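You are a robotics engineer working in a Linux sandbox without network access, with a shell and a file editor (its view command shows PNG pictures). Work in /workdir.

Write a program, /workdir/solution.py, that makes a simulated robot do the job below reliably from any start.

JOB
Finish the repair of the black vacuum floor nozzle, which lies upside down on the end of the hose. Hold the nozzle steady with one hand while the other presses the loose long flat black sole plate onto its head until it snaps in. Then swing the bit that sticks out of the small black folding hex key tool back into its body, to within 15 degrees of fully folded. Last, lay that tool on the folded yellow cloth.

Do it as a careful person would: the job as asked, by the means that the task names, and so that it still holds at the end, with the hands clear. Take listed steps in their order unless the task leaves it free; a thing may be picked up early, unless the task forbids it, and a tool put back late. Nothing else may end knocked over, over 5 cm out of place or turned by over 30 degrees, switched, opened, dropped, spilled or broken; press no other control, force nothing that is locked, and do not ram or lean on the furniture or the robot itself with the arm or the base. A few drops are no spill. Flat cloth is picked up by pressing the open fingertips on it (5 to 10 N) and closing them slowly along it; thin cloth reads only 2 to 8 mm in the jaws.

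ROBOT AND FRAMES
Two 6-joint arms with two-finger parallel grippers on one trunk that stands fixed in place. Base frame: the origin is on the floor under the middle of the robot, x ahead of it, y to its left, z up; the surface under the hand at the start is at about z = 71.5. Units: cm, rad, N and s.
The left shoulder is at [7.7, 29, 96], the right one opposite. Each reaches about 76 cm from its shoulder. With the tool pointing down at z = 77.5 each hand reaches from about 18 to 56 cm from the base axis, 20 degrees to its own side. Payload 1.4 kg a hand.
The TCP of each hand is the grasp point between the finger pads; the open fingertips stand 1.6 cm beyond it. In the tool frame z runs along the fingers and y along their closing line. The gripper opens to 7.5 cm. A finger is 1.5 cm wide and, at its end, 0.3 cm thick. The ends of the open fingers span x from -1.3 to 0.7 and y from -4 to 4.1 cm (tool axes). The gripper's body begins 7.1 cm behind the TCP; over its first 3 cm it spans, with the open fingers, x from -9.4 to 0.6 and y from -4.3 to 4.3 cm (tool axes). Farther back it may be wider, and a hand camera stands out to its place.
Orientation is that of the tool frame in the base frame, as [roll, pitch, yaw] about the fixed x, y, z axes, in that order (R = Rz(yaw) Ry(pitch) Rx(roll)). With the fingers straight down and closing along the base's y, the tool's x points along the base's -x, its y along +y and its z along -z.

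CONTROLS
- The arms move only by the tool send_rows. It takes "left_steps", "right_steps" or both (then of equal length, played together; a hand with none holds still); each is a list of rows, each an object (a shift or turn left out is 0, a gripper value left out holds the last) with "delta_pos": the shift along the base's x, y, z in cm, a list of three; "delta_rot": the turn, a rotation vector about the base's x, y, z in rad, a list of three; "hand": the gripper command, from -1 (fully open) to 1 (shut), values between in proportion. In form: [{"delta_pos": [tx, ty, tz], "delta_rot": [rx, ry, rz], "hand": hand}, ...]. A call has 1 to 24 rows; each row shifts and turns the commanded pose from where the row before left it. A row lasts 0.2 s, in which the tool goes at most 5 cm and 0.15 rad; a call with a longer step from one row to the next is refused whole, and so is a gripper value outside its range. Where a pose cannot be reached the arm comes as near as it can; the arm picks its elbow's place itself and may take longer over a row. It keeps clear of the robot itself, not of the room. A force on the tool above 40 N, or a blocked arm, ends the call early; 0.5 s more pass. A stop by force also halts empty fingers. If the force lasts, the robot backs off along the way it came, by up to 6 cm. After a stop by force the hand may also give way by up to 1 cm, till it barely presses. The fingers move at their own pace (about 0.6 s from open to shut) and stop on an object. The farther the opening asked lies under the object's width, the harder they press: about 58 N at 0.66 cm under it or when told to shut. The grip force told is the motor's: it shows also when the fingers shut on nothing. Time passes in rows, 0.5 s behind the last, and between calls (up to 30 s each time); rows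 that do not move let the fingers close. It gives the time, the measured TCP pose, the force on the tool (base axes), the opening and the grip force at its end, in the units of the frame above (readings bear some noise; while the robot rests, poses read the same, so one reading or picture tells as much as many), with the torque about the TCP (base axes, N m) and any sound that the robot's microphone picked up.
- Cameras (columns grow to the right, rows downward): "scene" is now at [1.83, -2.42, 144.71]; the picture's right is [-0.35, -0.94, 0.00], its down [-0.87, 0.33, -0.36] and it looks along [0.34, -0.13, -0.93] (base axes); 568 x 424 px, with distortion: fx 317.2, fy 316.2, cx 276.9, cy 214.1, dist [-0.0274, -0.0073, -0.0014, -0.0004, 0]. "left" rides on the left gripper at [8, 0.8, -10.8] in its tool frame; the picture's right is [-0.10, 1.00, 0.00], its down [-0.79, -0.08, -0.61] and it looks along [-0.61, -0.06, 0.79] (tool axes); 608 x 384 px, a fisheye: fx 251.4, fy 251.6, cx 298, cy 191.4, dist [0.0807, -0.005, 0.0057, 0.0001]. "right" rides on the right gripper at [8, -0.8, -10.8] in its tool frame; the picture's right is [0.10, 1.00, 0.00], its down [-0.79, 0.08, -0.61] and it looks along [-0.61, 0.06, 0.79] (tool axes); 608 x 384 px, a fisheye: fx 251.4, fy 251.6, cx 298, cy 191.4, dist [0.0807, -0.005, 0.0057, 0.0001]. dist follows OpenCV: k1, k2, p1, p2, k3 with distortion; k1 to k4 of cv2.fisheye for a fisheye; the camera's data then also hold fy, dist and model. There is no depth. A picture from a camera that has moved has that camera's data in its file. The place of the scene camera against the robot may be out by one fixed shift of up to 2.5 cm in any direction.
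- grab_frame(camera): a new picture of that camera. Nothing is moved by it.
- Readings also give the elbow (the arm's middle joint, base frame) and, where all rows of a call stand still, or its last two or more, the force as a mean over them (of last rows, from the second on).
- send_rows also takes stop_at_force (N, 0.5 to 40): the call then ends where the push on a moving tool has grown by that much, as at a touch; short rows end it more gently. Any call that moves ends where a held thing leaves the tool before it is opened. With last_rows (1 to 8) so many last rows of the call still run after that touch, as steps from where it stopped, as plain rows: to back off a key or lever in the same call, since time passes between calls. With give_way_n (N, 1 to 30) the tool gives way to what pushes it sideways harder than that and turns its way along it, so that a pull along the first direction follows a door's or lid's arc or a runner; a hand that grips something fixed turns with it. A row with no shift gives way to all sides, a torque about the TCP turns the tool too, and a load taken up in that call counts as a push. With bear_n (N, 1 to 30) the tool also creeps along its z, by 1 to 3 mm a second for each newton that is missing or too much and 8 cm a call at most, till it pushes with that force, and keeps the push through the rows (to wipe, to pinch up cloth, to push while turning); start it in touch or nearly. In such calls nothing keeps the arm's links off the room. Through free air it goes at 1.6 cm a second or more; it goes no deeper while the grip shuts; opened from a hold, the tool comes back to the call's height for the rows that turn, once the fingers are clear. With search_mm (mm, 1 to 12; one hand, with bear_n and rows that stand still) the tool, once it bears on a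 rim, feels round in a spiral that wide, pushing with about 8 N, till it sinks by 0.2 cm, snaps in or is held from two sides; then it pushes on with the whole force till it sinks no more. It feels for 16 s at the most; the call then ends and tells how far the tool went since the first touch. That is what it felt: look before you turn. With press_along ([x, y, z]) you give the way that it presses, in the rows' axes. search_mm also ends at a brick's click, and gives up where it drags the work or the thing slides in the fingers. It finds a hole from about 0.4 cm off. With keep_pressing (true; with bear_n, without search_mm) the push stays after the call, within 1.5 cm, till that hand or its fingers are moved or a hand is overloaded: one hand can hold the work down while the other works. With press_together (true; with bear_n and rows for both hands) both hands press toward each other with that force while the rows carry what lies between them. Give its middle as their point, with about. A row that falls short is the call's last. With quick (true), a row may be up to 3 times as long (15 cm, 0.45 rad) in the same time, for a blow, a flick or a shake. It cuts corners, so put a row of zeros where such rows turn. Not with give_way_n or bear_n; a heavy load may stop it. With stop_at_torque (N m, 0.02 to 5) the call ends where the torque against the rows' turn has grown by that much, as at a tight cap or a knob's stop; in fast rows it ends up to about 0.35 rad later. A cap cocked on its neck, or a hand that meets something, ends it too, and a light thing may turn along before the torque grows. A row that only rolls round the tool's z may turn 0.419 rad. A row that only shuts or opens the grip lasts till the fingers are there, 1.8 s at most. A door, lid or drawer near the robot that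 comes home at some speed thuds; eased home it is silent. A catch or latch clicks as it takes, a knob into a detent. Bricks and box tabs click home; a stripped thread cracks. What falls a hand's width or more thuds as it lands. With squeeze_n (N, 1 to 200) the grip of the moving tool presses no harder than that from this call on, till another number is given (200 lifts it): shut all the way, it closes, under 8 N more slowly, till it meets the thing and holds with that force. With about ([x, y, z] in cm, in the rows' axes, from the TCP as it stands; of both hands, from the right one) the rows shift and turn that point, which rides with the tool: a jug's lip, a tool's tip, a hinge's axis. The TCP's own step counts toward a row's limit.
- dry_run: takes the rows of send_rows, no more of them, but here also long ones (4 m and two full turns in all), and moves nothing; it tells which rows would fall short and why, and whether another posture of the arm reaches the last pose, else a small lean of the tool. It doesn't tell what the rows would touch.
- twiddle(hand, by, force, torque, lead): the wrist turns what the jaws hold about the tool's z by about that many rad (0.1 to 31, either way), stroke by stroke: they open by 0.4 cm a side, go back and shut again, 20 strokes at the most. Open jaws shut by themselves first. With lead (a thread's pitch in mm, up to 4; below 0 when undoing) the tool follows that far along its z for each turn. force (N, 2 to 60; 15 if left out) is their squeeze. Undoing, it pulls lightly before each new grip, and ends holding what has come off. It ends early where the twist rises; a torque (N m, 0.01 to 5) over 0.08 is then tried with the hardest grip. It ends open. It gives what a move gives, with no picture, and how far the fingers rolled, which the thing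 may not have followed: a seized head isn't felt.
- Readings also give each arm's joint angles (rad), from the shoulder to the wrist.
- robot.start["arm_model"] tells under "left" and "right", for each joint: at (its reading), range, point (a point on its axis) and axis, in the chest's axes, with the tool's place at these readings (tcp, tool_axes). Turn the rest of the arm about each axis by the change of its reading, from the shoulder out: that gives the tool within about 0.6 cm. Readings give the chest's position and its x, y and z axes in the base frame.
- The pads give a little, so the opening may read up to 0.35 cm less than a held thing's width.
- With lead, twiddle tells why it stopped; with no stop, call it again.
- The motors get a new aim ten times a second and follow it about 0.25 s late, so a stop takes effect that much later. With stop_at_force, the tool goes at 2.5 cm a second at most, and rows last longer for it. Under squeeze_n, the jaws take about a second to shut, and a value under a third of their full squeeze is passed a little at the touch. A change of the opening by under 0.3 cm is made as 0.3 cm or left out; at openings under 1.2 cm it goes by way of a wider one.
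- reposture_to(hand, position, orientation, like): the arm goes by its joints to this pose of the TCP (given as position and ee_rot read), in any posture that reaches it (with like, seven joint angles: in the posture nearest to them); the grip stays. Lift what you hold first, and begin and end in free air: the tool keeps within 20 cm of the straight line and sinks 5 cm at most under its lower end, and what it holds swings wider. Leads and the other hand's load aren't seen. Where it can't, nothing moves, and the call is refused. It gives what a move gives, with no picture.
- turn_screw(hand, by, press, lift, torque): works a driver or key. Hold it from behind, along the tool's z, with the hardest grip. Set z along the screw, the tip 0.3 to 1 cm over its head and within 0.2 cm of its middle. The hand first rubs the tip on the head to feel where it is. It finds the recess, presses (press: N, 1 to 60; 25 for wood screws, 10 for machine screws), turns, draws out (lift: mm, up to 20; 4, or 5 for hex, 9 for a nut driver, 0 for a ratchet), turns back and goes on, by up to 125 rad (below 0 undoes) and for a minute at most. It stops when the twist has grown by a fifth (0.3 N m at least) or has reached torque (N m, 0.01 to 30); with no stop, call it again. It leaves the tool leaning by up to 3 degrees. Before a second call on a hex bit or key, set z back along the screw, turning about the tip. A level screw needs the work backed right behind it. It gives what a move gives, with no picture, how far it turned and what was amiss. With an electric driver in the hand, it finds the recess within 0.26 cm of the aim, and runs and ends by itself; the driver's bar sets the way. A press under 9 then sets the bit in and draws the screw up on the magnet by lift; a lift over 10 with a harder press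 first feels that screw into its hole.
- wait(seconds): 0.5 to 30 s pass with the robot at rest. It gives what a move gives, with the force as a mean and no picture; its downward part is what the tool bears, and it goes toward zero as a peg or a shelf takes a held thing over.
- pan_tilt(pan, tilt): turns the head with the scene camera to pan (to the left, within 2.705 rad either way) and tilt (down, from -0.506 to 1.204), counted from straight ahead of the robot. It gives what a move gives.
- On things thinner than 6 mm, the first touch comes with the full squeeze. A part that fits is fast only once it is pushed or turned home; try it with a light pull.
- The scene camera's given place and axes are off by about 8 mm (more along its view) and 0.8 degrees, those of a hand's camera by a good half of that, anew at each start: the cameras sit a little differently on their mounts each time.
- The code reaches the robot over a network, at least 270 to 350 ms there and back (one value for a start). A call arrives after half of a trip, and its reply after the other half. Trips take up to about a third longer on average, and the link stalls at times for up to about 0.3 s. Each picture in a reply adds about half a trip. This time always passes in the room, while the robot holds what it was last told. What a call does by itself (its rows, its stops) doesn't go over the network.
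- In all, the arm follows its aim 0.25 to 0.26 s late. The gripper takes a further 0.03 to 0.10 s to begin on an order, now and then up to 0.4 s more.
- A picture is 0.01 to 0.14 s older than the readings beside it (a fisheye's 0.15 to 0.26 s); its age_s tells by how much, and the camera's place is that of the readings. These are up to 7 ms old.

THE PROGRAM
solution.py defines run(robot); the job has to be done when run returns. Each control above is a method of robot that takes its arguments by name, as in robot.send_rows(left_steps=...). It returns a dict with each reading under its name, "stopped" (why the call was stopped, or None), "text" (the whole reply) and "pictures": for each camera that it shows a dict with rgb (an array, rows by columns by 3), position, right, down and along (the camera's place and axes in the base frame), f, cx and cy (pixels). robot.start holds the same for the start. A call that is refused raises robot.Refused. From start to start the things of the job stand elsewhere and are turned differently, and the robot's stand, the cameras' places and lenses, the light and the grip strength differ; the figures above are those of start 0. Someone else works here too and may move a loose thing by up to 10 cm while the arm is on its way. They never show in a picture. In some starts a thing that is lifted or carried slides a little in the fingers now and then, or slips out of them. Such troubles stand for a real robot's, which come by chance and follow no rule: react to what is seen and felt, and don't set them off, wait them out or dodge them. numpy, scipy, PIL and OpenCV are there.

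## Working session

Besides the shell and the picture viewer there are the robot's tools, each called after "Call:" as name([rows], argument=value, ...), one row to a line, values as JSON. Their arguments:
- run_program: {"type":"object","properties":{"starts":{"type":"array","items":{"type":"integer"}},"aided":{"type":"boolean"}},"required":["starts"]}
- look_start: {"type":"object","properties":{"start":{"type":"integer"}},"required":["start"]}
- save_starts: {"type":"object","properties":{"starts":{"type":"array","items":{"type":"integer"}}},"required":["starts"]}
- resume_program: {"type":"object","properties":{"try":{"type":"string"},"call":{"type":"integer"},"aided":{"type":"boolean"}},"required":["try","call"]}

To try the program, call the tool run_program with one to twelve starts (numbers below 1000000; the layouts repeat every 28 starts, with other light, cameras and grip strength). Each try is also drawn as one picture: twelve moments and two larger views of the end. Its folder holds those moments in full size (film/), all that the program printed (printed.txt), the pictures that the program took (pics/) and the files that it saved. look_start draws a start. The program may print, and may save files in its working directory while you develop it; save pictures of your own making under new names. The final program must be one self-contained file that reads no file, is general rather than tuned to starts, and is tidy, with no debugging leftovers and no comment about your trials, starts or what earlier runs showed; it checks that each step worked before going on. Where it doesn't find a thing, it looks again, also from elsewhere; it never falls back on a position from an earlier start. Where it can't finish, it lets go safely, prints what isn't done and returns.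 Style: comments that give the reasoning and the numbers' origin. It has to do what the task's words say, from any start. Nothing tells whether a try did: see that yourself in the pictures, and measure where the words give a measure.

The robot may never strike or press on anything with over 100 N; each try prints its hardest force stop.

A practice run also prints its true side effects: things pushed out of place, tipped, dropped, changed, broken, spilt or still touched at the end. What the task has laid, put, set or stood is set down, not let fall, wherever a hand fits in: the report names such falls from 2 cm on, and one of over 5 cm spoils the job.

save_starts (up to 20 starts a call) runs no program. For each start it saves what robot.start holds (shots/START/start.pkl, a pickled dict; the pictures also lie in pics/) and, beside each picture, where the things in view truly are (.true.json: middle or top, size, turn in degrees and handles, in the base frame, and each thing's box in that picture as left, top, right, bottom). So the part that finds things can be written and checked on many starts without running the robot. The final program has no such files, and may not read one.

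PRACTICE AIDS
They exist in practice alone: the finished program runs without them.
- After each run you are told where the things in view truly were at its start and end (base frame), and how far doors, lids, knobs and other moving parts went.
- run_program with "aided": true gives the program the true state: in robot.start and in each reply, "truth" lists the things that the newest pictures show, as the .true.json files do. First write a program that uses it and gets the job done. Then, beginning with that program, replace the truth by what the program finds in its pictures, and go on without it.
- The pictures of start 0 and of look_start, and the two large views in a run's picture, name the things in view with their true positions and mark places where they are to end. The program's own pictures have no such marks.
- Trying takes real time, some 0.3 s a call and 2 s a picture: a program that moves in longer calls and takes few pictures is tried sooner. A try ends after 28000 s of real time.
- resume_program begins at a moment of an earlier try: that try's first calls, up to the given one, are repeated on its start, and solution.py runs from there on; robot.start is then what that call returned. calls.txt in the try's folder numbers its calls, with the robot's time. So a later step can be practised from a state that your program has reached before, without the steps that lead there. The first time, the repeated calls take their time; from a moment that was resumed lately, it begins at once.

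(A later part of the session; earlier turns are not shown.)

```bash
cd /workdir; cat src/10_base.py src/20_arm.py
```

```text
"""Snap the sole plate onto the nozzle, fold the hex key tool, lay it on the cloth.

Lengths are in cm, forces in N, named angles (heading, tilt, lean) in degrees.
"""
import copy
from collections import Counter, namedtuple
from contextlib import suppress

import cv2
import numpy as np
from scipy.spatial.transform import Rotation

TABLE = 71.5  # height of the work top, from the task; contacts are found by touch
UP = np.array([0.0, 0.0, 1.0])


class Trouble(Exception):
    """A step did not turn out as it should; the text says what was seen or felt."""


class Slip(Trouble):
    """What the hand held has slid in its fingers, or left them."""


class Undone(Trouble):
    """The result of the step before has not lasted."""


# ---------------------------------------------------------------- geometry

def turn(vector):
    """Rotation matrix of a rotation vector (rad)."""
    return Rotation.from_rotvec(vector).as_matrix()


def turn_between(start, end):
    """Rotation vector (rad, base axes) that takes one orientation to another."""
    return Rotation.from_matrix(end @ start.T).as_rotvec()


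def yawed(heading):
    return turn(np.radians(heading) * UP)


def heading_of(vector):
    return np.degrees(np.arctan2(vector[1], vector[0]))


def wrapped(angle, period=360.0):
    return (angle + period / 2) % period - period / 2


def pointing(heading, tilt=0.0, lean=0.0):
    """Hand orientation: fingers down, then tilted toward the heading and leant to its left.

    The jaws close across the heading. The camera rides behind the fingers, and
    the gripper's body stands out ahead of them.
    """
    return (yawed(heading) @ turn([np.radians(lean), 0, 0]) @ turn([0, -np.radians(tilt), 0])
            @ np.diag([-1.0, 1.0, -1.0]))


class Pose(namedtuple("Pose", "p R")):
    """A place and an orientation; a @ b is b, given in a's frame, in the outer frame."""

    def __matmul__(self, other):
        return Pose(self.at(other.p), self.R @ other.R)

    def at(self, points):
        return np.asarray(points, float) @ self.R.T + self.p

    def local(self, points):
        return (np.asarray(points, float) - self.p) @ self.R

    def inverse(self):
        return Pose(-self.p @ self.R, self.R.T)

    def shifted(self, offset):
        return Pose(self.p + offset, self.R)

    @property
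    def heading(self):
        return heading_of(self.R[:, 0])


def lying(x, y, z, heading):
    return Pose(np.array([x, y, z], float), yawed(heading))


# ---------------------------------------------------------------- arms

JOINTS = [0, 1, 3, 4, 5, 6]  # the third of the seven readings is a fixed dummy
STIFFNESS = np.array([80.0, 80.0, 80.0, 10.0, 10.0, 10.0])  # N m/rad: motor torque over joint lag
JAW_SPAN = 7.5
MAX_ROWS = 24
MAX_LEAD = 2.0  # more than the joints' sag and friction need; at 2 to 6 N/cm it keeps a blocked hand gentle
REST = {"delta_pos": [0, 0, 0]}


def row_between(start, end, count=1):
    """The row that, played count times, leads from one pose to the other."""
    return {"delta_pos": ((end.p - start.p) / count).tolist(),
            "delta_rot": (turn_between(start.R, end.R) / count).tolist()}


class Arm:
    """One arm. Rows shift the commanded pose ("aim"), which the soft joints trail."""

    def __init__(self, rig, side):
        self.rig, self.side = rig, side
        model = rig.reading["arm_model"][side]
        chest = np.array(rig.reading["chest position"])
        self.home = np.array(model["at"])[JOINTS]
        self.limits = np.array(model["range"])[JOINTS]
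        self.points = np.array(model["point"])[JOINTS] + chest
        axes = np.array(model["axis"])[JOINTS]
        self.axes = axes / np.linalg.norm(axes, axis=1, keepdims=True)
        self.tool = Pose(np.array(model["tcp"]) + chest,
                         Rotation.from_matrix(np.array(model["tool_axes"]).T).as_matrix())
        self.aim = self.pose
        self.twist = np.eye(3)  # how the hand was last seen to be turned from its reading
        self.camera_shift = np.zeros(3)  # in the tool frame: where its camera truly sits against the given place
        self.haven = None  # while the jaws are shut: an aim at which what they hold rests on its support

    def read(self, name):
        return np.array(self.rig.reading[f"{self.side}_{name}"], float)

    @property
    def pose(self):
        return Pose(self.read("position"), Rotation.from_euler("xyz", self.read("ee_rot")).as_matrix())

    @property
    def width(self):
        return float(self.read("width"))

    @property
    def joints(self):
        return self.read("joint angles")[JOINTS]

    def look(self):
        picture = self.rig.call("grab_frame", camera=self.side)["pictures"][self.side]
        return View(picture, self.pose.R @ self.camera_shift, self.pose, self.width)

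    def outward(self, point):
        """Heading from the shoulder's upright axis to a point."""
        return heading_of(point - self.points[0])

    def forward(self, joints):
        """Tool pose at these joint angles, and its Jacobian (m and rad per rad)."""
        frame = Pose(np.zeros(3), np.eye(3))
        points, axes = [], []
        for point, axis, change in zip(self.points, self.axes, joints - self.home):
            points.append(frame.at(point))
            axes.append(frame.R @ axis)
            R = turn(axis * change)
            frame = frame @ Pose(point - R @ point, R)
        pose = frame @ self.tool
        return pose, np.vstack([np.cross(axes, (pose.p - points) / 100).T, np.transpose(axes)])

    def solve(self, pose, joints=None):
        """Joint angles for a pose (damped least squares), or None if it is out of reach."""
        joints = self.home.copy() if joints is None else joints
        weight = np.array([100, 100, 100, 20, 20, 20.0])  # 1 rad counts as 20 cm, the hand's length
        for _ in range(60):
            now, jacobian = self.forward(joints)
            error = np.r_[pose.p - now.p, 20 * turn_between(now.R, pose.R)]
            if np.linalg.norm(error) < 0.02:
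                return joints
            J = jacobian * weight[:, None]
            step = J.T @ np.linalg.solve(J @ J.T + np.eye(6), error)
            joints = np.clip(joints + step * min(1, 0.4 / np.abs(step).max()), *self.limits.T)
        return None

    def reaches(self, *poses):
        """True with room to spare (1.5 cm farther out, 0.05 rad inside each joint's range) and clear of the robot."""
        way = [self.aim]
        for pose in poses:
            joints = self.solve(pose.shifted(1.5 * yawed(self.outward(pose.p))[:, 0]))
            if joints is None or np.abs(joints[:, None] - self.limits).min() < 0.05 or self.solve(pose) is None:
                return False
            way += self.route(way[-1], pose, MAX_ROWS // len(poses))
        return self.may_follow(way[1:])

    def may_follow(self, poses):
        rows = [row_between(*pair) for pair in zip([self.aim] + poses, poses)]
        return "every row is in reach" in self.rig.call("dry_run", **{f"{self.side}_steps": rows})["text"]

    def route(self, start, end, count=None):
        """Poses from start to end, even in the joints so that each is in reach, and never below both."""
        first, last = self.solve(start, self.joints), self.solve(end)
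        if last is None:
            raise Trouble(f"the {self.side} hand cannot reach {np.round(end.p)}")
        first = self.joints if first is None else first
        count = count or int(np.abs(last - first).max() / 0.1) + 1
        way = [self.forward(first + (last - first) * k / count)[0] for k in range(1, count)]
        return [via.shifted(UP * max(0, min(start.p[2], end.p[2]) - via.p[2])) for via in way] + [end]

    def send(self, rows, **options):
        """Play rows; a stop, or a row that falls short, leaves the aim where the hand is."""
        for first in range(0, len(rows), MAX_ROWS):
            part = rows[first:first + MAX_ROWS]
            reply = self.rig.call("send_rows", **{f"{self.side}_steps": part}, **options)
            for row in part:
                self.aim = Pose(self.aim.p + row.get("delta_pos", 0),
                                turn(row.get("delta_rot", np.zeros(3))) @ self.aim.R)
            short = [line for line in reply["text"].splitlines() if "out of reach" in line]
            if reply["stopped"] or short:
                self.aim = self.pose
                reason = reply["stopped"] or short[0]
                raise (Slip if "left the tool" in reason else Trouble)(reason)

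    def follow(self, poses, step=3.5, rest=1, **options):
        """Move the aim through these poses in straight lines, then rest for some rows."""
        rows = []
        for start, end in zip([self.aim] + poses, poses):
            count = int(max(np.linalg.norm(end.p - start.p) / step,
                            np.linalg.norm(turn_between(start.R, end.R)) / 0.13)) + 1
            rows += [row_between(start, end, count)] * count
        self.send(rows + [REST] * rest, **options)

    def go(self, pose, **options):
        self.follow([pose], **options)

    def travel(self, pose, rest=2):
        """A long move through free air. The rest lets the fisheye's picture, 0.26 s old at most, catch up."""
        self.follow(self.route(self.aim, pose), rest=rest)

    def settle(self, pose, within=0.15):
        """Go to a nearby pose, nudging the aim till the reading, which sag and friction hold off it, is there."""
        for _ in range(7):
            shift, rotation = pose.p - self.pose.p, turn_between(self.pose.R, pose.R)
            if np.linalg.norm(shift) < within and np.linalg.norm(rotation) < within / 15:
                return
            lead = self.aim.p + shift - pose.p
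            lead *= min(1, MAX_LEAD / (np.linalg.norm(lead) + 1e-9))
            self.go(Pose(pose.p + lead, turn(rotation) @ self.aim.R), step=2)
        if np.linalg.norm(pose.p - self.pose.p) > within + 0.5:
            raise Trouble(f"the {self.side} hand is held {np.linalg.norm(pose.p - self.pose.p):.1f} cm off its goal")

    def poise(self, pose, gap, within=0.2):
        """Stand this far over a pose; gives the aim that would bring the hand right to it."""
        self.settle(pose.shifted(gap * UP), within)
        return self.aim.shifted(-gap * UP)

    def rise(self, height):
        """Lift straight up by at least this much."""
        top = self.pose.p[2] + height
        for _ in range(3):
            if self.pose.p[2] < top - 0.15:
                self.go(self.aim.shifted(UP * (top + 0.2 - self.pose.p[2])), step=2)

    def pressing(self, force, aim):
        """The aim that adds a straight downward push to a given one. Aiming lower alone would push outward too."""
        joints = self.solve(aim, self.joints)
        if joints is not None:
            return self.forward(joints - force * self.forward(joints)[1][2] / STIFFNESS)[0]
        raise Trouble(f"the {self.side} hand is at the end of its reach")

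    def retake_aim(self):
        """After bear_n has crept by an untold way, name the pose outright. The hand must be in free air."""
        self.aim = self.pose.shifted(0.5 * UP)
        self.rig.call("reposture_to", hand=self.side, position=self.aim.p.tolist(),
                      orientation=self.read("ee_rot").tolist(), like=self.read("joint angles").tolist())

    def open(self, width=JAW_SPAN):
        self.send([{"hand": 1 - 2 * width / JAW_SPAN}, REST])
        self.haven = None

    def shut(self, squeeze):
        self.haven = self.aim
        self.send([{"hand": 1}] + [REST] * 5, squeeze_n=squeeze)
        return self.width


class Rig:
    """The robot, its latest readings and its two arms."""

    def __init__(self, robot):
        self.robot, self.reading = robot, dict(robot.start)
        self.left, self.right = Arm(self, "left"), Arm(self, "right")
        self.sounds = ""  # all that the microphone has picked up
        self.misses = Counter()  # for each thing: how often a hand has not found it where it was said to be
        self.scene_shift = np.zeros(3)  # brings the scene camera into agreement with the right hand's

    def call(self, control, **arguments):
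        try:
            reply = getattr(self.robot, control)(**arguments)
        except self.robot.Refused as refusal:
            raise Trouble(f"{control} was refused: {refusal}") from refusal
        self.reading.update(reply)
        self.sounds += str(reply.get("heard") or "")
        return reply

    def scan(self, pan, tilt):
        self.call("pan_tilt", pan=pan, tilt=tilt)
        return View(self.call("grab_frame", camera="scene")["pictures"]["scene"], self.scene_shift)
```

```bash
cd /workdir; cat src/30_shapes.py src/40_vision.py
```

```text
# ---------------------------------------------------------------- shapes
# Each thing is a list of convex parts, given by their corners and measured from
# pictures and grip readings. Its frame has x along its length and z up.

def slab(length, width, z, corner=0.0, middle=(0.0, 0.0)):
    """The corners of a level rectangle, rounded by the given radius."""
    arc = np.radians([0, 45, 90] if corner else [45])
    quarter = [length / 2 - corner, width / 2 - corner] + corner * np.c_[np.cos(arc), np.sin(arc)]
    ring = np.vstack([quarter * signs for signs in ((1, 1), (1, -1), (-1, 1), (-1, -1))]) + middle
    return np.c_[ring, np.full(len(ring), z)]


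def rod(start, end, radius):
    """The corners of a level cylinder."""
    across = yawed(heading_of(np.subtract(end, start)))[:, 1]
    angles = np.linspace(0, 2 * np.pi, 16, endpoint=False)[:, None]
    ring = radius * (np.cos(angles) * across + np.sin(angles) * UP)
    return np.vstack([ring + start, ring + end])


# height: of the frame's origin over the table; level: the height at which its footprint shows best.
Shape = namedtuple("Shape", "name parts height level")

# The nozzle's origin is the middle of the face that takes the plate; the neck leaves toward -y.
NOZZLE = Shape("nozzle", [
    np.vstack([slab(26.2, 6.0, -2.0, 0.3), slab(27.0, 7.36, 0.05, 0.83), slab(25.0, 6.65, 0.35)]),  # head
    np.vstack([slab(7.75, 2.85, z, middle=(0, -5.55)) for z in (-1.6, 1.55)]),  # wheel block
    rod((4.0, -5.8, 0.3), (5.0, -5.8, 0.3), 1.53), rod((-4.0, -5.8, 0.3), (-5.0, -5.8, 0.3), 1.53),
    rod((0, -7.0, -0.6), (0, -11.3, -0.6), 1.95), rod((0, -11.3, -0.6), (-1.5, -16.0, -0.6), 1.95)], 2.6, 2.0)

HEAD = NOZZLE._replace(parts=NOZZLE.parts[:4])  # what shows of it while the other hand holds the neck

# The plate's origin is the middle of its underside, so that it is home at the nozzle's origin.
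PLATE = Shape("sole plate", [np.array([(x, y, z) for x in (-13.12, 13.12) for y, z in (
    (-2.75, 0), (-2.78, 0.93), (2.4, 0.88), (2.73, 0.41), (2.75, 0))])], 0.0, 0.6)
HOLE, STRIPS = np.array([-11.75, -0.17]), np.array([-0.1, 1.25])  # marks on its top: a screw hole, the red strips' middle
COVERED_HEAD = HEAD._replace(parts=HEAD.parts + PLATE.parts)

# The hex key tool: two cheeks, tallest in the middle, and the folded keys between; the bit leaves toward +x.
CHEEK = np.array([(x, y, z) for x, half in ((-4.02, 0.75), (-1.4, 1.02), (1.4, 1.02), (4.02, 0.75))
                  for y in (1.45, 1.95) for z in (-half, half)])
TOOL = Shape("hex key tool", [CHEEK, CHEEK * (1, -1, 1),
                              np.vstack([slab(7.4, 3.0, z) for z in (-0.25, 0.25)])], 1.1, 1.3)

CLOTH = Shape("cloth", [slab(15.0, 15.0, 0.0)], 2.0, 2.0)

# The fully open fingers in the tool frame, as far as their outline shows: the pad, and the wedge behind it.
FINGER = np.array([(x, JAW_SPAN / 2 + y, z) for z, back, front, thick in (
    (1.6, -0.1, 0.4, 0.05), (0.3, -1.46, 0.4, 0.43), (-4.5, -4.43, 0.63, 2.09))
    for x, y in ((back, 0), (front, 0), (front, thick))])
FINGERS = Shape("fingers", [part * (1, side, 1) for side in (1, -1) for part in (FINGER[:6], FINGER[3:])], 0.0, 0.0)


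def gripper_parts(width):
    """The two fingers and the body, in the tool frame, a little oversize."""
    finger = np.array([(x, width / 2 + y, z) for z, xs, ys in ((1.9, (-0.7, 0.7), (-0.3, 0.5)),
                                                               (-5.5, (-5.0, 0.7), (-0.3, 3.6)))
                       for x in xs for y in ys])
    return [finger, finger * (1, -1, 1), np.vstack([slab(10.2, 9.4, z, middle=(-4.3, 0)) for z in (-6.9, -12)])]


# ---------------------------------------------------------------- vision

GOOD_FIT = 0.45  # share of an outline that must lie on edges; true ones give over 0.55, clutter about 0.3


class Sighting(namedtuple("Sighting", "pose twist score")):
    """Where a thing is, upright, as reckoned from the hand's read position.

    The hand is truly turned by "twist" (a few degrees) from how it reads. Errors
    of the read position go into the pose, and so cancel when the same hand goes there.
    """

    def hand(self, position, orientation):
        """The hand pose to ask for, given in the thing's frame."""
        wanted = self.pose @ Pose(np.asarray(position, float), orientation)
        return Pose(wanted.p, self.twist.T @ wanted.R)


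class View:
    """A picture with its camera. The table is red wood, and all parts are black or steel."""

    def __init__(self, picture, shift, hand=None, width=None):
        self.lens = picture
        axes = np.array([picture["right"], picture["down"], picture["along"]], float).T
        self.camera = Pose(picture["position"] + shift, Rotation.from_matrix(axes).as_matrix())
        self.hand = hand or self.camera
        self.rgb = cv2.GaussianBlur(np.asarray(picture["rgb"], np.float32), (0, 0), 0.7)
        self.free = np.ones(self.rgb.shape[:2], np.float32)  # 0 where the picture tells nothing
        if hand:
            rows, columns = np.indices(self.free.shape)
            self.free[np.hypot(columns - picture["cx"], rows - picture["cy"]) > 290] = 0  # fisheye's rim
            for part in gripper_parts(width):
                self.hide(hand.at(part))
        # Red minus green is near 0 on black, grey and glare alike, and stays up on wood in shadow.
        red, green, blue = self.rgb.transpose(2, 0, 1)
        woody = (red > 1.2 * green) & (green > 0.9 * blue) & (red > 40) & (self.free > 0)
        self.wood_colour = np.median(self.rgb[woody], axis=0) if woody.any() else np.array([130, 75, 60])
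        self.wood = np.tanh((red - green) / (0.7 * (self.wood_colour[0] - self.wood_colour[1])))
        self.yellow = np.clip(((green - blue) / (green + blue + 20) - 0.2) / 0.15, 0, 1)  # wood stays under 0.2
        self.ground = np.maximum(self.wood, self.yellow)  # what a part may lie on

    def hide(self, corners, twist=np.eye(3)):
        """Blank out a convex body; the lens bends its edges, so points along them count too."""
        shares = np.linspace(0, 1, 6)[:, None, None, None]
        points = (shares * corners[:, None] + (1 - shares) * corners[None]).reshape(-1, 3)
        cv2.fillConvexPoly(self.free, cv2.convexHull(self.pixels(points, twist).astype(np.int32)), 0)

    def without(self, shape, sighting):
        """This view with a known thing blanked out, so that it is not taken for another."""
        rest = copy.copy(self)
        rest.free = self.free.copy()
        for part in shape.parts:
            rest.hide(sighting.pose.at(part), sighting.twist)
        return rest

    def eye(self, twist):
        """The camera's true pose if the hand is turned by twist from its reading."""
        return Pose(self.hand.p + twist @ (self.camera.p - self.hand.p), twist @ self.camera.R)

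    def pixels(self, points, twist=np.eye(3)):
        x, y, z = np.moveaxis(self.eye(twist).local(points), -1, 0)
        k = self.lens["dist"]
        if self.lens["model"] == "fisheye":
            radius = np.hypot(x, y) + 1e-9
            angle = np.minimum(np.arctan2(radius, z), 1.6)
            scale = angle * np.polyval([k[3], k[2], k[1], k[0], 1], angle ** 2) / radius
            x, y = x * scale, y * scale
        else:
            x, y = x / np.maximum(z, 1e-3), y / np.maximum(z, 1e-3)
            r2 = np.minimum(x * x + y * y, 3)
            scale = np.polyval([k[4], k[1], k[0], 1], r2)
            x, y = (x * scale + 2 * k[2] * x * y + k[3] * (r2 + 2 * x * x),
                    y * scale + 2 * k[3] * x * y + k[2] * (r2 + 2 * y * y))
        return np.stack([self.lens["f"] * x + self.lens["cx"], self.lens["fy"] * y + self.lens["cy"]], -1)

    @staticmethod
    def sample(image, pixels):
        return cv2.remap(image, pixels.astype(np.float32), None, cv2.INTER_LINEAR)

    def outline(self, parts, twist, spacing):
        """Points on the silhouette of convex parts, and for each a point just outside it.

        Everything lies below the camera, so hulls are taken on a level plane, where edges stay straight.
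        """
        eye = self.eye(twist).p

        def flat(points):
            return ((points - eye)[:, :2] / np.maximum(eye[2] - points[:, 2:], 0.2)).astype(np.float32)

        rings = [part[cv2.convexHull(flat(part), returnPoints=False)[:, 0]] for part in parts]
        points, outside, owners = [], [], []
        for owner, ring in enumerate(rings):
            edges = np.roll(ring, -1, axis=0) - ring
            lengths = np.linalg.norm(edges, axis=1)
            ends = np.cumsum(lengths)
            along = np.arange(spacing / 2, ends[-1], spacing)
            index = np.searchsorted(ends, along)
            on = ring[index] + edges[index] * (1 - (ends[index] - along) / lengths[index])[:, None]
            normal = np.cross(on - eye, edges[index])
            points.append(on)
            outside.append(on + 0.1 * normal / np.linalg.norm(normal, axis=1, keepdims=True))
            owners.append(np.full(len(on), owner))
        points, outside, owners = map(np.concatenate, (points, outside, owners))
        beyond = flat(points + 3 * (outside - points))
        covered = np.zeros(len(points), bool)
        for owner, ring in enumerate(rings):
            corners = flat(ring)
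            edges, offsets = np.roll(corners, -1, axis=0) - corners, beyond[:, None] - corners
            sides = edges[:, 0] * offsets[..., 1] - edges[:, 1] * offsets[..., 0]
            covered |= (sides > 0).all(axis=1) & (owners != owner)
        return points[~covered], outside[~covered], owners[~covered]

    def edges(self, pixels, normals, reach):
        """Along each normal: the offset (px) of the best step from thing to table, and its strength."""
        offsets = np.arange(-reach - 2, reach + 2.1, 0.5)
        lines = pixels[:, None] + offsets[:, None] * normals[:, None]
        values, free = self.sample(self.ground, lines), self.sample(self.free, lines) > 0.99
        steps = (values[:, 6:] + values[:, 5:-1] - values[:, :-6] - values[:, 1:-5]) / 2
        steps *= free[:, 6:] & free[:, :-6]
        offsets = offsets[3:-3]
        best = (steps * (1 - 0.3 * (offsets / reach) ** 2))[:, 1:-1].argmax(axis=1) + 1
        before, peak, after = (steps[np.arange(len(best)), best + k] for k in (-1, 0, 1))
        fine = np.clip(0.25 * (after - before) / np.maximum(2 * peak - before - after, 1e-3), -0.5, 0.5)
        return offsets[best] + fine, peak, free[:, len(offsets) // 2 + 3]

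    def fit(self, things, twist, doubt=(3, 3, 3, 1.5, 10)):
        """Pull the silhouettes of things, pairs of shape and pose, onto the picture's edges.

        The unknowns are the hand's twist, one shift in height, and each thing's place and heading.
        doubt tells how far the given values may be off: the twist about the first thing's three axes,
        the height, and that thing's heading.
        """
        sigma = np.r_[np.radians(doubt[:3]), doubt[3], np.tile([10, 10, 0.3], len(things))]
        sigma[6] = np.radians(doubt[4])
        spacing = max(np.ptp(things[0][0].parts[0][:, 0]) / 50, 0.25)
        thing_of_part = np.array([k for k, (shape, _) in enumerate(things) for _ in shape.parts])
        table = things[0][1].p[2] - things[0][0].height  # they all lie on one table

        def state(x):
            poses = [Pose(np.r_[pose.p[:2] + (dx, dy), table + shape.height + x[3]], turn(spin * UP) @ pose.R)
                     for (shape, pose), (dx, dy, spin) in zip(things, x[4:].reshape(-1, 3))]
            return poses, turn(things[0][1].R @ x[:3]) @ twist

        x = np.zeros(len(sigma))
        scale = self.lens["f"] / np.linalg.norm(things[0][1].p - self.camera.p)  # px a cm
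        for reach in np.geomspace(min(2 * scale, 20), 3, 6).round().tolist() + [3]:  # edges are sought within 2 cm at first
            poses, now = state(x)
            parts = [pose.at(part) for (shape, _), pose in zip(things, poses) for part in shape.parts]
            points, outside, part = self.outline(parts, now, spacing)
            owner = thing_of_part[part]
            if len(points) < 10:
                return [Sighting(pose, twist, 0.0) for _, pose in things]
            pixels = self.pixels(points, now)
            normals = self.pixels(outside, now) - pixels
            normals /= np.linalg.norm(normals, axis=1, keepdims=True) + 1e-9
            offsets, strength, seen = self.edges(pixels, normals, reach)
            targets = pixels + offsets[:, None] * normals
            own = [pose.local(points[owner == k]) for k, pose in enumerate(poses)]
            # Neighbouring points err alike, hence the 0.2. An edge down at the table counts less:
            # there the glossy wall mirrors the wood, and the wood lies in shadow.
            low = (outside - points)[:, 2] < -0.01
            trust = 0.2 * np.clip(strength / 0.4, 0, 1) ** 2 * np.where(low, 0.25, 1)

            def misses(y):
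                moved, moved_twist = state(y)
                places = np.vstack([pose.at(its) for pose, its in zip(moved, own)])
                return ((self.pixels(places, moved_twist) - targets) * normals).sum(axis=1)

            for _ in range(3):
                miss = misses(x)
                J = np.transpose([misses(x + 1e-4 * unit) - miss for unit in np.eye(len(x))]) / 1e-4
                weight = trust / (1 + (3 * miss / reach) ** 2)  # far misses fade out
                x -= np.linalg.solve(J.T @ (weight[:, None] * J) + np.diag(sigma ** -2),
                                     J.T @ (weight * miss) + x / sigma ** 2)
        hits = (np.abs(misses(x)) < np.where(low, 2.5, 1.5)) & (strength > 0.2)
        self.last = (pixels, targets, hits, seen)  #D
        poses, now = state(x)
        return [Sighting(pose, now, hits[owner == k].sum() / max(seen[owner == k].sum(), 0.4 * (owner == k).sum(), 1))
                for k, pose in enumerate(poses)]

    def top_down(self, image, frame, half_size, cell, twist):
        """The picture laid onto a frame's x-y plane (columns along x, rows along y), and the cells' places."""
        xs, ys = (np.arange(-half, half + cell / 2, cell) for half in np.broadcast_to(half_size, 2))
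        grid = np.dstack([*np.meshgrid(xs, ys), np.zeros((len(ys), len(xs)))])
        pixels = self.pixels(frame.at(grid), twist)
        return self.sample(image, pixels), self.sample(self.free, pixels), grid

    def candidates(self, shape, centre, radius, twist, headings, count):
        """The poses where the shape's footprint best covers its own colour, with wood all round."""
        if shape is CLOTH:
            colour, around = self.yellow, 1 - self.yellow
        else:  # black; glare and steel count a little
            colour = np.clip(1 - self.ground, 0, 1) * np.clip(1.9 - self.rgb[..., 1] / self.wood_colour[1], 0.6, 1)
            around = np.clip(self.ground / 0.6, 0, 1)
        cell, size = 0.5, max(np.abs(part[:, :2]).max() for part in shape.parts) * 1.2 + 3
        frame = lying(centre[0], centre[1], TABLE + shape.level, 0)
        maps, free, grid = self.top_down(np.dstack([colour, around]), frame, radius + size, cell, twist)
        maps = maps * free[..., None] + 0.4 * (1 - free[..., None])  # what is hidden speaks neither way
        near = np.linalg.norm(grid, axis=2) <= radius
        middle = int(size / cell)
        found = []
        for heading in headings:
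            inside = np.zeros((2 * middle + 1,) * 2, np.uint8)
            for part in shape.parts:
                corners = np.round(16 * ((part @ yawed(heading).T)[:, :2] / cell + middle)).astype(np.int32)
                cv2.fillConvexPoly(inside, cv2.convexHull(corners), 1, shift=4)
            ring = cv2.dilate(inside, np.ones((9, 9))) - cv2.dilate(inside, np.ones((3, 3)))
            own, clear = (cv2.filter2D(maps[..., k], -1, np.float32(mask) / mask.sum())
                          for k, mask in enumerate((cv2.erode(inside, np.ones((3, 3))), ring)))
            score = near * own * clear ** 2  # squared, as a piece of the hose has half its ring clear
            peaks = np.argwhere((score == cv2.dilate(score, np.ones((13, 13)))) & (score > 0.1))
            found += [(score[r, c], *frame.at(grid[r, c])[:2], heading) for r, c in peaks]
        best = []
        for score, x, y, heading in sorted(found, reverse=True):
            pose = lying(x, y, TABLE + shape.height, heading)
            if len(best) < count and all(np.linalg.norm(pose.p - other.pose.p) > 3 for other in best):
                best.append(Sighting(pose, twist, score))
        return best

    def find(self, shape, guess, radius, twist=np.eye(3), headings=range(0, 180, 5), least=GOOD_FIT, beside=None):
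        """The best sighting of a thing at a guessed pose or within radius of it, or None.

        beside is the sole plate's pose in that thing's frame; close by, the two share one outline.
        """
        if shape is CLOTH:  # its colour is like nothing else, and its middle is wanted to a centimetre only
            return next((one for one in self.candidates(shape, guess.p, radius, twist, range(0, 90, 10), 1)
                         if one.score > 0.25), None)
        # The scene camera sits firmly, but sees the tool so small that its heading is vague at first.
        options = {"doubt": (0.1, 0.1, 0.1, 1, 30)} if self.hand is self.camera else {}
        rough = self.candidates(shape, guess.p, radius, twist, headings, 20 if shape is TOOL else 3)
        poses = [lying(*guess.p[:2], TABLE + shape.height, guess.heading)] + [one.pose for one in rough]
        if shape is TOOL:  # seen from its side it is too plump for the footprint to tell its heading
            poses += [pose @ lying(0, 0, 0, spin) for pose in poses[:4] for spin in range(30, 180, 30)]
        trials = [[(shape, pose)] for pose in poses] + [[(shape, pose), (PLATE, pose @ beside)] for pose in poses if beside]
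        found = [self.fit(things, twist, **options)[0] for things in trials]
        close = np.linalg.norm(guess.p - self.camera.p) < 28  # a hand's look from 10 cm up, not a survey
        found = [one for one in found if one.score > least and (shape is not TOOL or self.mottled(one, close))]
        return max(found, key=lambda one: one.score, default=None)

    def room(self, tool, cloth_counts):
        """A function that gives, for points near the tool, the distance to the nearest other thing.

        The floor is red too, and the table's edge does not show from above. But the hose lies along that
        edge, so only such places count as are within 30 cm of the tool by a way that crosses nothing.
        """
        cell, count = 0.4, 100
        frame = Pose(np.r_[tool.p[:2], TABLE + 1], tool.R)
        # In a warm light white things are reddish too, but by under 0.3 of the wood's share.
        redness = (1 - self.rgb[..., 1] / (self.rgb[..., 0] + 1)) / (1 - self.wood_colour[1] / self.wood_colour[0])
        ground = np.maximum(self.wood * (redness > 0.4), self.yellow)
        maps, _, grid = self.top_down(np.dstack([ground, self.yellow]), frame, cell * count, cell, np.eye(3))
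        within = np.uint8((np.abs(grid[..., :2]) < (5.2, 3.2)).all(axis=2))
        bare = within | (cv2.medianBlur(maps[..., 0], 5) > 0.45)  # the median takes out the thin bit
        for k in range(int(26 / cell)):  # crosses and squares in turn make a round spread
            within = cv2.dilate(within, cv2.getStructuringElement((cv2.MORPH_CROSS, cv2.MORPH_RECT)[k % 2], (3, 3))) & bare
        distance = cell * within * cv2.distanceTransform(bare & ~(cloth_counts & (maps[..., 1] > 0.5)), cv2.DIST_L2, 5)
        return lambda points: self.sample(distance, frame.local(points)[None, :, :2] / cell + count)[0]

    def plate_marks(self, head):
        """The pose in the head's frame of the plate that lies on it, or None.

        Black on black shows no outline, so this goes by the plate's two red strips and its near screw hole.
        """
        cell = 0.05
        face, _, grid = self.top_down(self.rgb, head.pose.shifted(0.9 * UP), (16, 5), cell, head.twist)
        red, green = face[..., 0], face[..., 1]

        def match(image, half_size, pattern, allowed):
            half = np.round(np.array(half_size) / cell).astype(int)
            x, y = np.meshgrid(*(cell * np.arange(-n, n + 1) for n in half))
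            scores = cv2.matchTemplate(image, np.float32(pattern(x, y)), cv2.TM_CCOEFF_NORMED)
            places = grid[half[1]:-half[1], half[0]:-half[0], :2]
            best = np.unravel_index((scores * allowed(places)).argmax(), scores.shape)
            return places[best], scores[best]

        strips, strip_score = match((red - green) / (red + green + 20), (4.5, 2.0),
                                    lambda x, y: (abs(x) < 3.1) & (abs(abs(y) - 1.24) < 0.31), lambda at: 1)
        hole, hole_score = match(np.log(green + 5), (0.6, 0.6), lambda x, y: np.hypot(x, y) > 0.39,
                                 lambda at: (abs(at - strips - (HOLE - STRIPS)) < (0.8, 1.2)).all(axis=2))
        print('   marks', strips, round(strip_score, 2), hole, round(hole_score, 2))  #D
        if min(strip_score, hole_score) > 0.45:
            (along, near_end), middle = hole - HOLE, strips[1] - STRIPS[1]
            return lying(along, middle, 0, heading_of((-HOLE[0], middle - near_end)))
        return None

    def mottled(self, sighting, close):
        """Black with bright steel between, unlike the plug, the brushes, the hose and the steel dish.

        From close by the single keys show too: the fine detail is then over 0.14, on those others 0.1 at most.
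        """
        green = self.top_down(self.rgb[..., 1], sighting.pose, (3.8, 1.6), 0.1, sighting.twist)[0]
        dark, bright = np.percentile(green, [10, 95]) / self.wood_colour[1]
        shade = np.log(green + 5)
        detail = np.abs(shade - cv2.GaussianBlur(shade, (0, 0), 3)).mean()
        self.detail = detail  #D
        return dark < 1.4 and bright > 1.0 and (detail > 0.115 or not close)

    def overturned(self, tool):
        """Whether bright keys show in the tool's middle (a contrast of over 2), where its back is plain (1.1)."""
        green = self.top_down(self.rgb[..., 1], tool.pose.shifted(0.7 * UP), (1.2, 0.9), 0.05, tool.twist)[0]
        dark, bright = np.percentile(green, [35, 95]) + 10
        return bright / dark > 1.7

    def has_slid(self, earlier, end):
        """Whether the held tool's end, a point in the hand's frame, shows over 0.6 cm from where an earlier view had it."""
        point = self.hand.at(end)
        scale = self.lens["f"] / np.linalg.norm(point - self.camera.p)  # px a cm
        column, row = np.round(self.pixels(point)).astype(int)
        wide, high, reach = (int(size * scale) for size in (2.2, 1.1, 2.8))
        top, left = max(row - high - reach, 0), column - wide - reach
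        scores = cv2.matchTemplate(self.ground[top:row + high + reach, left:column + wide + reach],
                                   earlier.ground[row - high:row + high, column - wide:column + wide], cv2.TM_CCOEFF_NORMED)
        rows, columns = np.indices(scores.shape)
        stayed = np.hypot(rows + top - (row - high), columns - reach) < 0.6 * scale
        print('   hold', round(scores[stayed].max(), 2), round(scores[~stayed].max(), 2), row, column, round(scale))  #D
        return scores[~stayed].max() > scores[stayed].max() + 0.05

    def rod_contrast(self, sighting, start, end):
        """How clearly a thin steel rod shows between two points of a thing's frame, and whether one could show there.

        Steel is grey, and wood and cloth both have more red than blue.
        """
        red, _, blue = self.rgb.transpose(2, 0, 1)
        warmth = (red - blue) / (red + blue + 20) / (
            (self.wood_colour[0] - self.wood_colour[2]) / (self.wood_colour[0] + self.wood_colour[2] + 20))
        line = sighting.pose.at(np.linspace(start, end, 12))
        pixels = self.pixels(line, sighting.twist)
        along = pixels[-1] - pixels[0]
        step = np.array([-along[1], along[0]]) / (np.linalg.norm(along) + 1e-9)
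        step *= 0.1 * self.lens["f"] / np.linalg.norm(line.mean(axis=0) - self.eye(sighting.twist).p)  # 1 mm sideways
        strip = pixels[:, None] + np.arange(-12, 13)[:, None] * step
        values = self.sample(warmth, strip) * self.sample(self.free, strip)
        ridge = np.minimum(values[:, :-10], values[:, 10:]) - values[:, 5:-5]
        return np.median(ridge, axis=0).max(), np.percentile(values, 15) > 0.5
```

```bash
cd /workdir; cat src/50_find.py src/60_plate.py
```

```text
# ---------------------------------------------------------------- finding things

WORKPLACE = lying(48, 0, TABLE, 0), 40  # middle and radius of all that the hands can get at
RIGHT_SIDE = lying(46, -18, TABLE, 0), 30  # the same for the right hand alone
AHEAD = (-0.05, 1.0)  # the head's pan and tilt that show the whole workplace


def put_back(arm):
    """Set what the hand still holds down at its haven, and let go."""
    if np.linalg.norm((arm.pose.p - arm.haven.p)[:2]) > 2 or np.linalg.norm(turn_between(arm.pose.R, arm.haven.R)) > 0.5:
        arm.rise(TABLE + 7 - arm.pose.p[2])
        arm.travel(Pose(np.r_[arm.haven.p[:2], TABLE + 7], arm.haven.R), rest=0)
    arm.go(arm.haven, step=1)
    arm.open(min(arm.width + 1, JAW_SPAN))  # no wider, as a finger may stand in a slot or beside a wheel


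def park(arm):
    """Let go safely, and take the hand out to its own side, clear of the table and the scene camera's view."""
    if arm.haven and arm.width > 1:
        put_back(arm)
    side = np.sign(arm.points[0][1])
    parked = Pose(np.array([28, 42 * side, 96.0]), pointing(20 * side))
    if np.linalg.norm(arm.pose.p - parked.p) > 3:
        arm.rise(TABLE + 11 - arm.pose.p[2])
        arm.retake_aim()
        arm.travel(parked, rest=0)


def calibrate(arm):
    """A hand's camera may sit a centimetre off its given place; where the fingers show in its picture tells how.

    The hand turns between pictures, so that each stretch of their outline has something red behind it once.
    """
    arm.open()
    start, backdrop = arm.aim, 0
    for heading in -np.sign(start.p[1]) * np.array([0, 30, 60]):
        arm.go(Pose(start.p, yawed(heading) @ start.R), rest=2)
        view = arm.look()
        view.ground = backdrop = np.maximum(backdrop, view.ground)
    view.free[:] = 1
    fingers, = view.fit([(FINGERS, view.hand)], np.eye(3), doubt=(0.3, 0.3, 0.3, 1, 0.1))
    print('camera', arm.side, round(fingers.score, 2), -view.hand.local(fingers.pose.p))  #D
    if fingers.score > 0.35:  # 0.6 at best, as the rest of the outline lies inside the gripper's
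        arm.camera_shift -= view.hand.local(fingers.pose.p)
    arm.go(start)


def survey(hand, shape, region=WORKPLACE):
    """Find a thing roughly: with the scene camera turned this way and that, or with the hand's from high up.

    Each time that a find turns out wrong, the search begins with another view.
    """
    rig = hand.rig
    side = np.sign(hand.points[0][1])
    views = [("scene", AHEAD), ("hand", (43, 10 * side)), ("scene", (-0.5, 1.0)), ("hand", (40, 22 * side)),
             ("scene", (0.4, 1.0)), ("scene", (-0.05, 0.7))]
    for k in range(len(views)):
        camera, where = views[(k + rig.misses[shape.name]) % len(views)]
        if camera == "scene":
            view = rig.scan(*where)
        else:
            hand.travel(Pose(np.array([*where, 95.0]), pointing(0, 15)))
            view = hand.look()
            park(hand)
        found = view.find(NOZZLE, *WORKPLACE, headings=range(0, 360, 5))
        if shape is PLATE and not found:  # the head would be taken for it
            continue
        if shape is not NOZZLE:  # from afar, pieces of the hose fit the tool's outline up to 0.58
            rest = view.without(NOZZLE, found) if found else view
            found = rest.find(shape, *region, least=0.6 if shape is TOOL else GOOD_FIT)
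        if found:
            note('scene' if camera == 'scene' else 'high', found, shape.name)  #D
            return found
    raise Trouble(f"the {shape.name} is not to be seen")


def first_in_reach(arm, poses, way=lambda pose: (pose,)):
    """The first of these poses for which the hand gets to all the poses of way(pose)."""
    for pose in poses:
        if arm.solve(pose) is not None and arm.reaches(*way(pose)):
            return pose
    raise Trouble(f"the {arm.side} hand cannot reach {np.round(pose.p)}")


def stance(arm, sighting, position, heading, tilts):
    """The hand at a place in a thing's frame, with the first of these tilts that lets it get there."""
    return first_in_reach(arm, (sighting.hand(position, pointing(heading, tilt)) for tilt in tilts))


def near(heading, spread=15):
    return heading + np.arange(-spread, spread + 1, 5)


def facing(sighting, heading):
    """An outline is the same turned end for end; this is the sighting that points nearest to the heading."""
    flip = 180 * (abs(wrapped(sighting.pose.heading - heading)) > 90)
    return sighting._replace(pose=sighting.pose @ lying(0, 0, 0, flip))


def sight(arm, view, shape, guess, radius, **options):
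    found = view.find(shape, guess, radius, arm.twist, **options)
    if not found:
        arm.rig.misses[shape.name] += 1
        raise Trouble(f"the {arm.side} hand does not see the {shape.name} near {np.round(guess.p)}")
    arm.twist = found.twist
    return found


def track(arm, view, things):
    """Follow things, pairs of shape and last sighting, into a nearer view of the same hand."""
    found = view.fit([(shape, last.pose) for shape, last in things], things[0][1].twist)
    if found[0].score < GOOD_FIT:
        note('lost', found[0], things[0][0].name)  #D
        raise Trouble(f"the {things[0][0].name} is no longer where the {arm.side} hand saw it")
    arm.twist = found[0].twist
    return found

# ---------------------------------------------------------------- step 1: the sole plate

NECK = np.array([-0.9, -13.7, 0.0])  # a straight piece of the neck, far enough back to leave the other hand room
TIP = 1.6  # the fingertips end this far below the TCP, at any tilt from 0 to 35 degrees
BRISTLES, PLATE_TOP = 0.35, 0.9  # heights over the face of the head
ROOMY = 9.0  # a plate this far from the head's middle line leaves room for an open finger between them
RELEASE = 6.3  # an opening that frees the plate; over the head, a wider one would brush a wheel


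def hold_nozzle(rig, rough, beside):
    """Grip the neck with the right hand; gives the nozzle's pose."""
    hand = rig.right
    hand.open()
    hand.travel(stance(hand, rough, (0, -10, 13), 90, (15, 25, 35)))
    nozzle = sight(hand, hand.look(), NOZZLE, rough.pose, 12, headings=near(rough.pose.heading, 30),
                   least=0.38, beside=beside)  # the rear wall lies in shadow, which costs some of the fit
    note('neck', nozzle, 'nozzle')  #D
    if np.linalg.norm(nozzle.pose.p - rough.pose.p) < 5:  # no more than the cameras can disagree by
        rig.scene_shift += nozzle.pose.p - rough.pose.p
    grip = pointing(73, 33)  # along that piece, and leaning back from the head
    hand.travel(nozzle.hand(NECK + 5.5 * UP, grip), rest=0)
    hand.settle(nozzle.hand(NECK, grip), within=0.25)
    if abs(hand.shut(30) - 3.8) > 0.5:  # the neck is 3.9 thick, and the pads give up to 0.35
        raise Trouble(f"the jaws read {hand.width:.1f} cm on the nozzle's neck")
    return nozzle.pose


def plate_grip(hand, plate, head):
    """How to take the plate: as central and upright as reach allows, but with its near end in view."""
    for along in (-6, -8, -10, -11.5):
        for tilt in (12, 20, 28, 34, 38):
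            grip = Pose(np.array([along, 0, TIP]), pointing(0, tilt))
            if hand.reaches(*(thing.hand(grip.p + offset, grip.R) for thing in (head, plate)
                              for offset in ((-3, 0, 3), (0, 0, 0), (0, 0, 5)))):
                return grip
    raise Trouble("the sole plate is out of reach")


def make_room(hand, nozzle, across):
    """Slide the held nozzle back from a plate that lies this far from its middle line; gives its new pose."""
    before = hand.pose
    hand.settle(before.shifted(min(across - ROOMY, 0) * nozzle.R[:, 1]), within=0.4)
    hand.haven = hand.aim
    print('   slid', hand.pose.p - before.p, hand.read('force'))  #D
    return nozzle.shifted(hand.pose.p - before.p)


def fetch_plate(hand, view, head, guess):
    """Grip the plate by its long edges; gives the head and the plate as last seen, and the grip."""
    plate = facing(sight(hand, view.without(NOZZLE, head), PLATE, guess, 13), head.pose.heading)
    plate, head = track(hand, view, [(PLATE, plate), (HEAD, head)])
    note('over', plate, 'sole plate'); note('over', head, 'nozzle')  #D
    grip = plate_grip(hand, plate, head)
    print('grip', grip.p, np.degrees(turn_between(pointing(0), grip.R)))  #D
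    # The plate will hide the head, so the head is measured now, from the posture that will place it.
    hand.travel(head.hand(grip.p + (-2.5, 0, 3), grip.R))
    head, plate = track(hand, hand.look(), [(HEAD, head), (PLATE, plate)])
    note('bare', head, 'nozzle'); note('bare', plate, 'sole plate')  #D
    hand.follow([plate.hand(grip.p + (-2.5, 0, height), grip.R) for height in (6, 3)], rest=2)
    plate, = track(hand, hand.look(), [(PLATE, plate)])
    note('pre', plate, 'sole plate')  #D
    if not grip_plate(hand, plate, grip, 0):  # one edge is only 0.4 high, so the fingertips must be on the table
        raise Trouble(f"the jaws read {hand.width:.1f} cm on the sole plate")
    return head, plate, grip


def grip_plate(hand, plate, grip, floor):
    """Go down beside the plate's long edges till the fingertips rest at this height in its frame; True if they grip it."""
    touching = hand.poise(plate.hand(grip.p + floor * UP, grip.R), 0.8, within=0.15)
    hand.go(hand.pressing(5, touching), step=1)  # pictures tell the height only to that 0.8 cm
    print('touch', plate.pose.local(hand.pose.p), grip.p, hand.read('force'))  #D
    return abs(hand.shut(50) - 5.4) < 0.2  # the plate is 5.5 wide, and the pads give a little


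def hand_in(hand, sighting):
    """The hand's pose in a thing's frame."""
    return sighting.pose.inverse() @ Pose(hand.pose.p, sighting.twist @ hand.pose.R)


def let_in(hand, head, held, drop):
    """Let the held plate into the channel between the head's bristles, from this far over its seat.

    The aim is a little toward the front row of bristles, off which the plate slides in; on the rear row it would ride.
    """
    print('held', held.p, np.degrees(turn_between(pointing(0), held.R)))  #D
    seat = head.hand(held.p + (0.03, 0.3, drop), held.R)
    over = seat.shifted(1.8 * UP)  # on the way the hand sags by up to 1 cm, and the plate's ribs would catch
    hand.settle(Pose(np.r_[hand.pose.p[:2], over.p[2]], over.R), within=0.5)  # level first, as its far end may droop
    hand.settle(over, within=0.5)
    hand.poise(seat, 0.9)
    hand.settle(seat, within=0.08)
    hand.open(RELEASE)
    hand.rise(3)


def place_plate(hand, head, plate, grip):
    """Carry the plate over to the head."""
    # First out from under whatever overhangs its far end, then up beside the head.
    sideways = -np.clip(head.pose.local(plate.pose.p)[1] - 9.5, 0, 3) * head.pose.R[:, 1]
    hand.settle(plate.hand(grip.p + 0.9 * UP, grip.R), within=0.4)
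    hand.go(hand.aim.shifted(sideways), step=1.5, rest=0)
    hand.haven = hand.haven.shifted(sideways)
    hand.rise(3.0)
    guess = Pose(hand.pose.p, hand.twist @ hand.pose.R) @ grip.inverse()
    plate, = track(hand, hand.look(), [(PLATE, plate._replace(pose=guess))])
    note('held', plate, 'sole plate')  #D
    held = hand_in(hand, plate)
    try:
        let_in(hand, head, held, 0.6)  # the fingertips are then just over the bristles
    except Slip:  # across the head's edge it would spoil any new view of the head, so that is put right at once
        along, across, _ = (hand_in(hand, head) @ held.inverse()).p
        print('   slipped at', along, across)  #D
        hand.rise(3)
        if across > 3.3:  # beyond the front bristles it tips off, and its middle comes to lie at 5.5 or more
            make_room(hand.rig.right, head.pose, max(across, 5.5))
            raise
        push_in(hand, head, along, across)


def push_in(hand, head, along, across):
    """Push a plate that overhangs the head back by its front edge, with the shut fingertips just over the bristles."""
    stroke = -(across + 1) * head.pose.R[:, 1]
    poses = (head.hand((along - 1, across + 4.2, BRISTLES + 0.2 + TIP), pointing(0, tilt)) for tilt in (10, 18, 26, 32, 38))
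    pose = first_in_reach(hand, poses, lambda pose: (pose.shifted(2 * UP), pose))
    hand.shut(60)
    hand.travel(pose.shifted(2 * UP), rest=0)
    hand.settle(pose)
    with suppress(Trouble):  # it ends against the plate in its channel
        hand.settle(pose.shifted(stroke), within=0.3)
    hand.rise(3)
    hand.look(); rel('pushed')  #D


def reseat_plate(hand, head, offset):
    """Take the plate by what stands out over the bristles, and let it in anew. Dragging would not do: its ribs catch.

    The front edge is the low one. So the hand leans till that fingertip is the first to land, on the bristles' ridge:
    midway between the plate's edge, 2.75 from the plate's middle, and the ridge's far side, 3.2 from the head's.
    """
    print('   reseat')  #D
    plate = head._replace(pose=head.pose @ offset)
    grip = plate_grip(hand, plate, head)
    grip = Pose(grip.p - (0, offset.p[1] / 2, 0), turn([np.radians(-3), 0, 0]) @ grip.R)
    hand.open(6.15)
    hand.travel(plate.hand(grip.p + 2.5 * UP, grip.R), rest=0)
    if grip_plate(hand, plate, grip, BRISTLES + 0.15):
        held = hand_in(hand, plate)
        hand.rise(1.5)
        let_in(hand, head, held, 0.5)
    else:
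        print('   missed', hand.width)  #D
        put_back(hand)
        hand.rise(3)


def plate_offset(hand, head):
    """Look down on the head; gives it anew, and the plate's pose on it."""
    hand.open(RELEASE)
    hand.travel(stance(hand, head, (-8, 0, 5), 0, (0, 8, 16, 24, 32)))
    view = hand.look()
    head, = track(hand, view, [(COVERED_HEAD, head)])
    note('top', head, 'nozzle'); rel('top')  #D
    offset = view.plate_marks(head)
    if not offset:
        raise Trouble("the sole plate does not show on the head")
    print('   offset', offset.p[:2], round(offset.heading, 1))  #D
    return head, offset


def press_plate(hand, head):
    """Press on the plate's very middle, as it only tips if pressed beside it; up to the 30 N that such a fit may need.

    Upright fingers spare the soft wrist. The deep aim that gives the force must keep clear of the other arm too.
    """
    poses = (head.hand((-0.5, 0, PLATE_TOP + TIP), pointing(heading, tilt, lean))
             for tilt in (10, 18, 26, 32, 38) for heading, lean in ((0, 0), (15, 0), (20, -10)))
    pose = first_in_reach(hand, poses, lambda pose: (pose.shifted(3 * UP), pose, hand.pressing(30, pose)))
    print('   touch at', np.degrees(turn_between(head.twist.T @ head.pose.R @ pointing(0), pose.R)))  #D
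    hand.shut(60)
    hand.travel(pose.shifted(2.5 * UP), rest=0)
    touching = hand.poise(pose, 0.6)
    hand.go(hand.pressing(20, touching), step=1.2, rest=2)  # a deeper aim would count as a blocked arm
    print('   press', head.pose.local(hand.pose.p), hand.read('force'), hand.rig.sounds)  #D
    if "snap" not in hand.rig.sounds:
        way = hand.pressing(30, touching).p - hand.aim.p
        way /= np.linalg.norm(way)
        with suppress(Trouble):  # at full stretch the arm ends this as blocked, which only lets the force off
            hand.follow([], rest=15, bear_n=min(30, -32 * way[2]), press_along=way.tolist())
        print('   bear', way, head.pose.local(hand.pose.p), hand.read('force'), hand.rig.sounds)  #D
    hand.go(touching, step=2, rest=0)
    hand.rise(3)
    hand.retake_aim()


def fit_plate(rig):
    """Hold the nozzle, put the plate on its head, and line it up and press till it is heard to snap."""
    if "snap" in rig.sounds:
        return
    hand = rig.left
    rough = survey(rig.right, NOZZLE)
    beside = None  # the plate's pose in the nozzle's frame; if it is not to be seen, it may lie on the head already
    with suppress(Trouble):
        beside = rough.pose.inverse() @ survey(hand, PLATE).pose
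    nozzle = hold_nozzle(rig, rough, beside)
    spot = Sighting(nozzle @ (beside or lying(0, 10, -NOZZLE.height, 0)), np.eye(3), 0)
    if beside and abs(beside.p[0]) < 15 and 5 < beside.p[1] < ROOMY:
        nozzle = make_room(rig.right, nozzle, beside.p[1])
        beside = nozzle.inverse() @ spot.pose
    hand.open()
    hand.travel(stance(hand, facing(spot, nozzle.heading), (-12, -5, 14), 0, (5, 15, 25, 35, 45)))
    view = hand.look()
    head = sight(hand, view, HEAD, nozzle, 5, headings=near(nozzle.heading), beside=beside)
    if beside:
        head, plate, grip = fetch_plate(hand, view, head, head.pose @ beside)
        place_plate(hand, head, plate, grip)
    for _ in range(4):
        for _ in range(3):
            head, offset = plate_offset(hand, head)
            # Beyond this it rides on the bristles or misses the catches; pressing drags it back a little.
            if -0.13 < offset.p[0] < 0.27 and abs(offset.p[1]) < 0.3 and abs(offset.heading) < 1.7:
                break
            reseat_plate(hand, head, offset)
        press_plate(hand, head)
        if "snap" in rig.sounds:
            plate_offset(hand, head)  #D
            rig.right.open()
            return
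    raise Trouble("the sole plate does not snap in")
```

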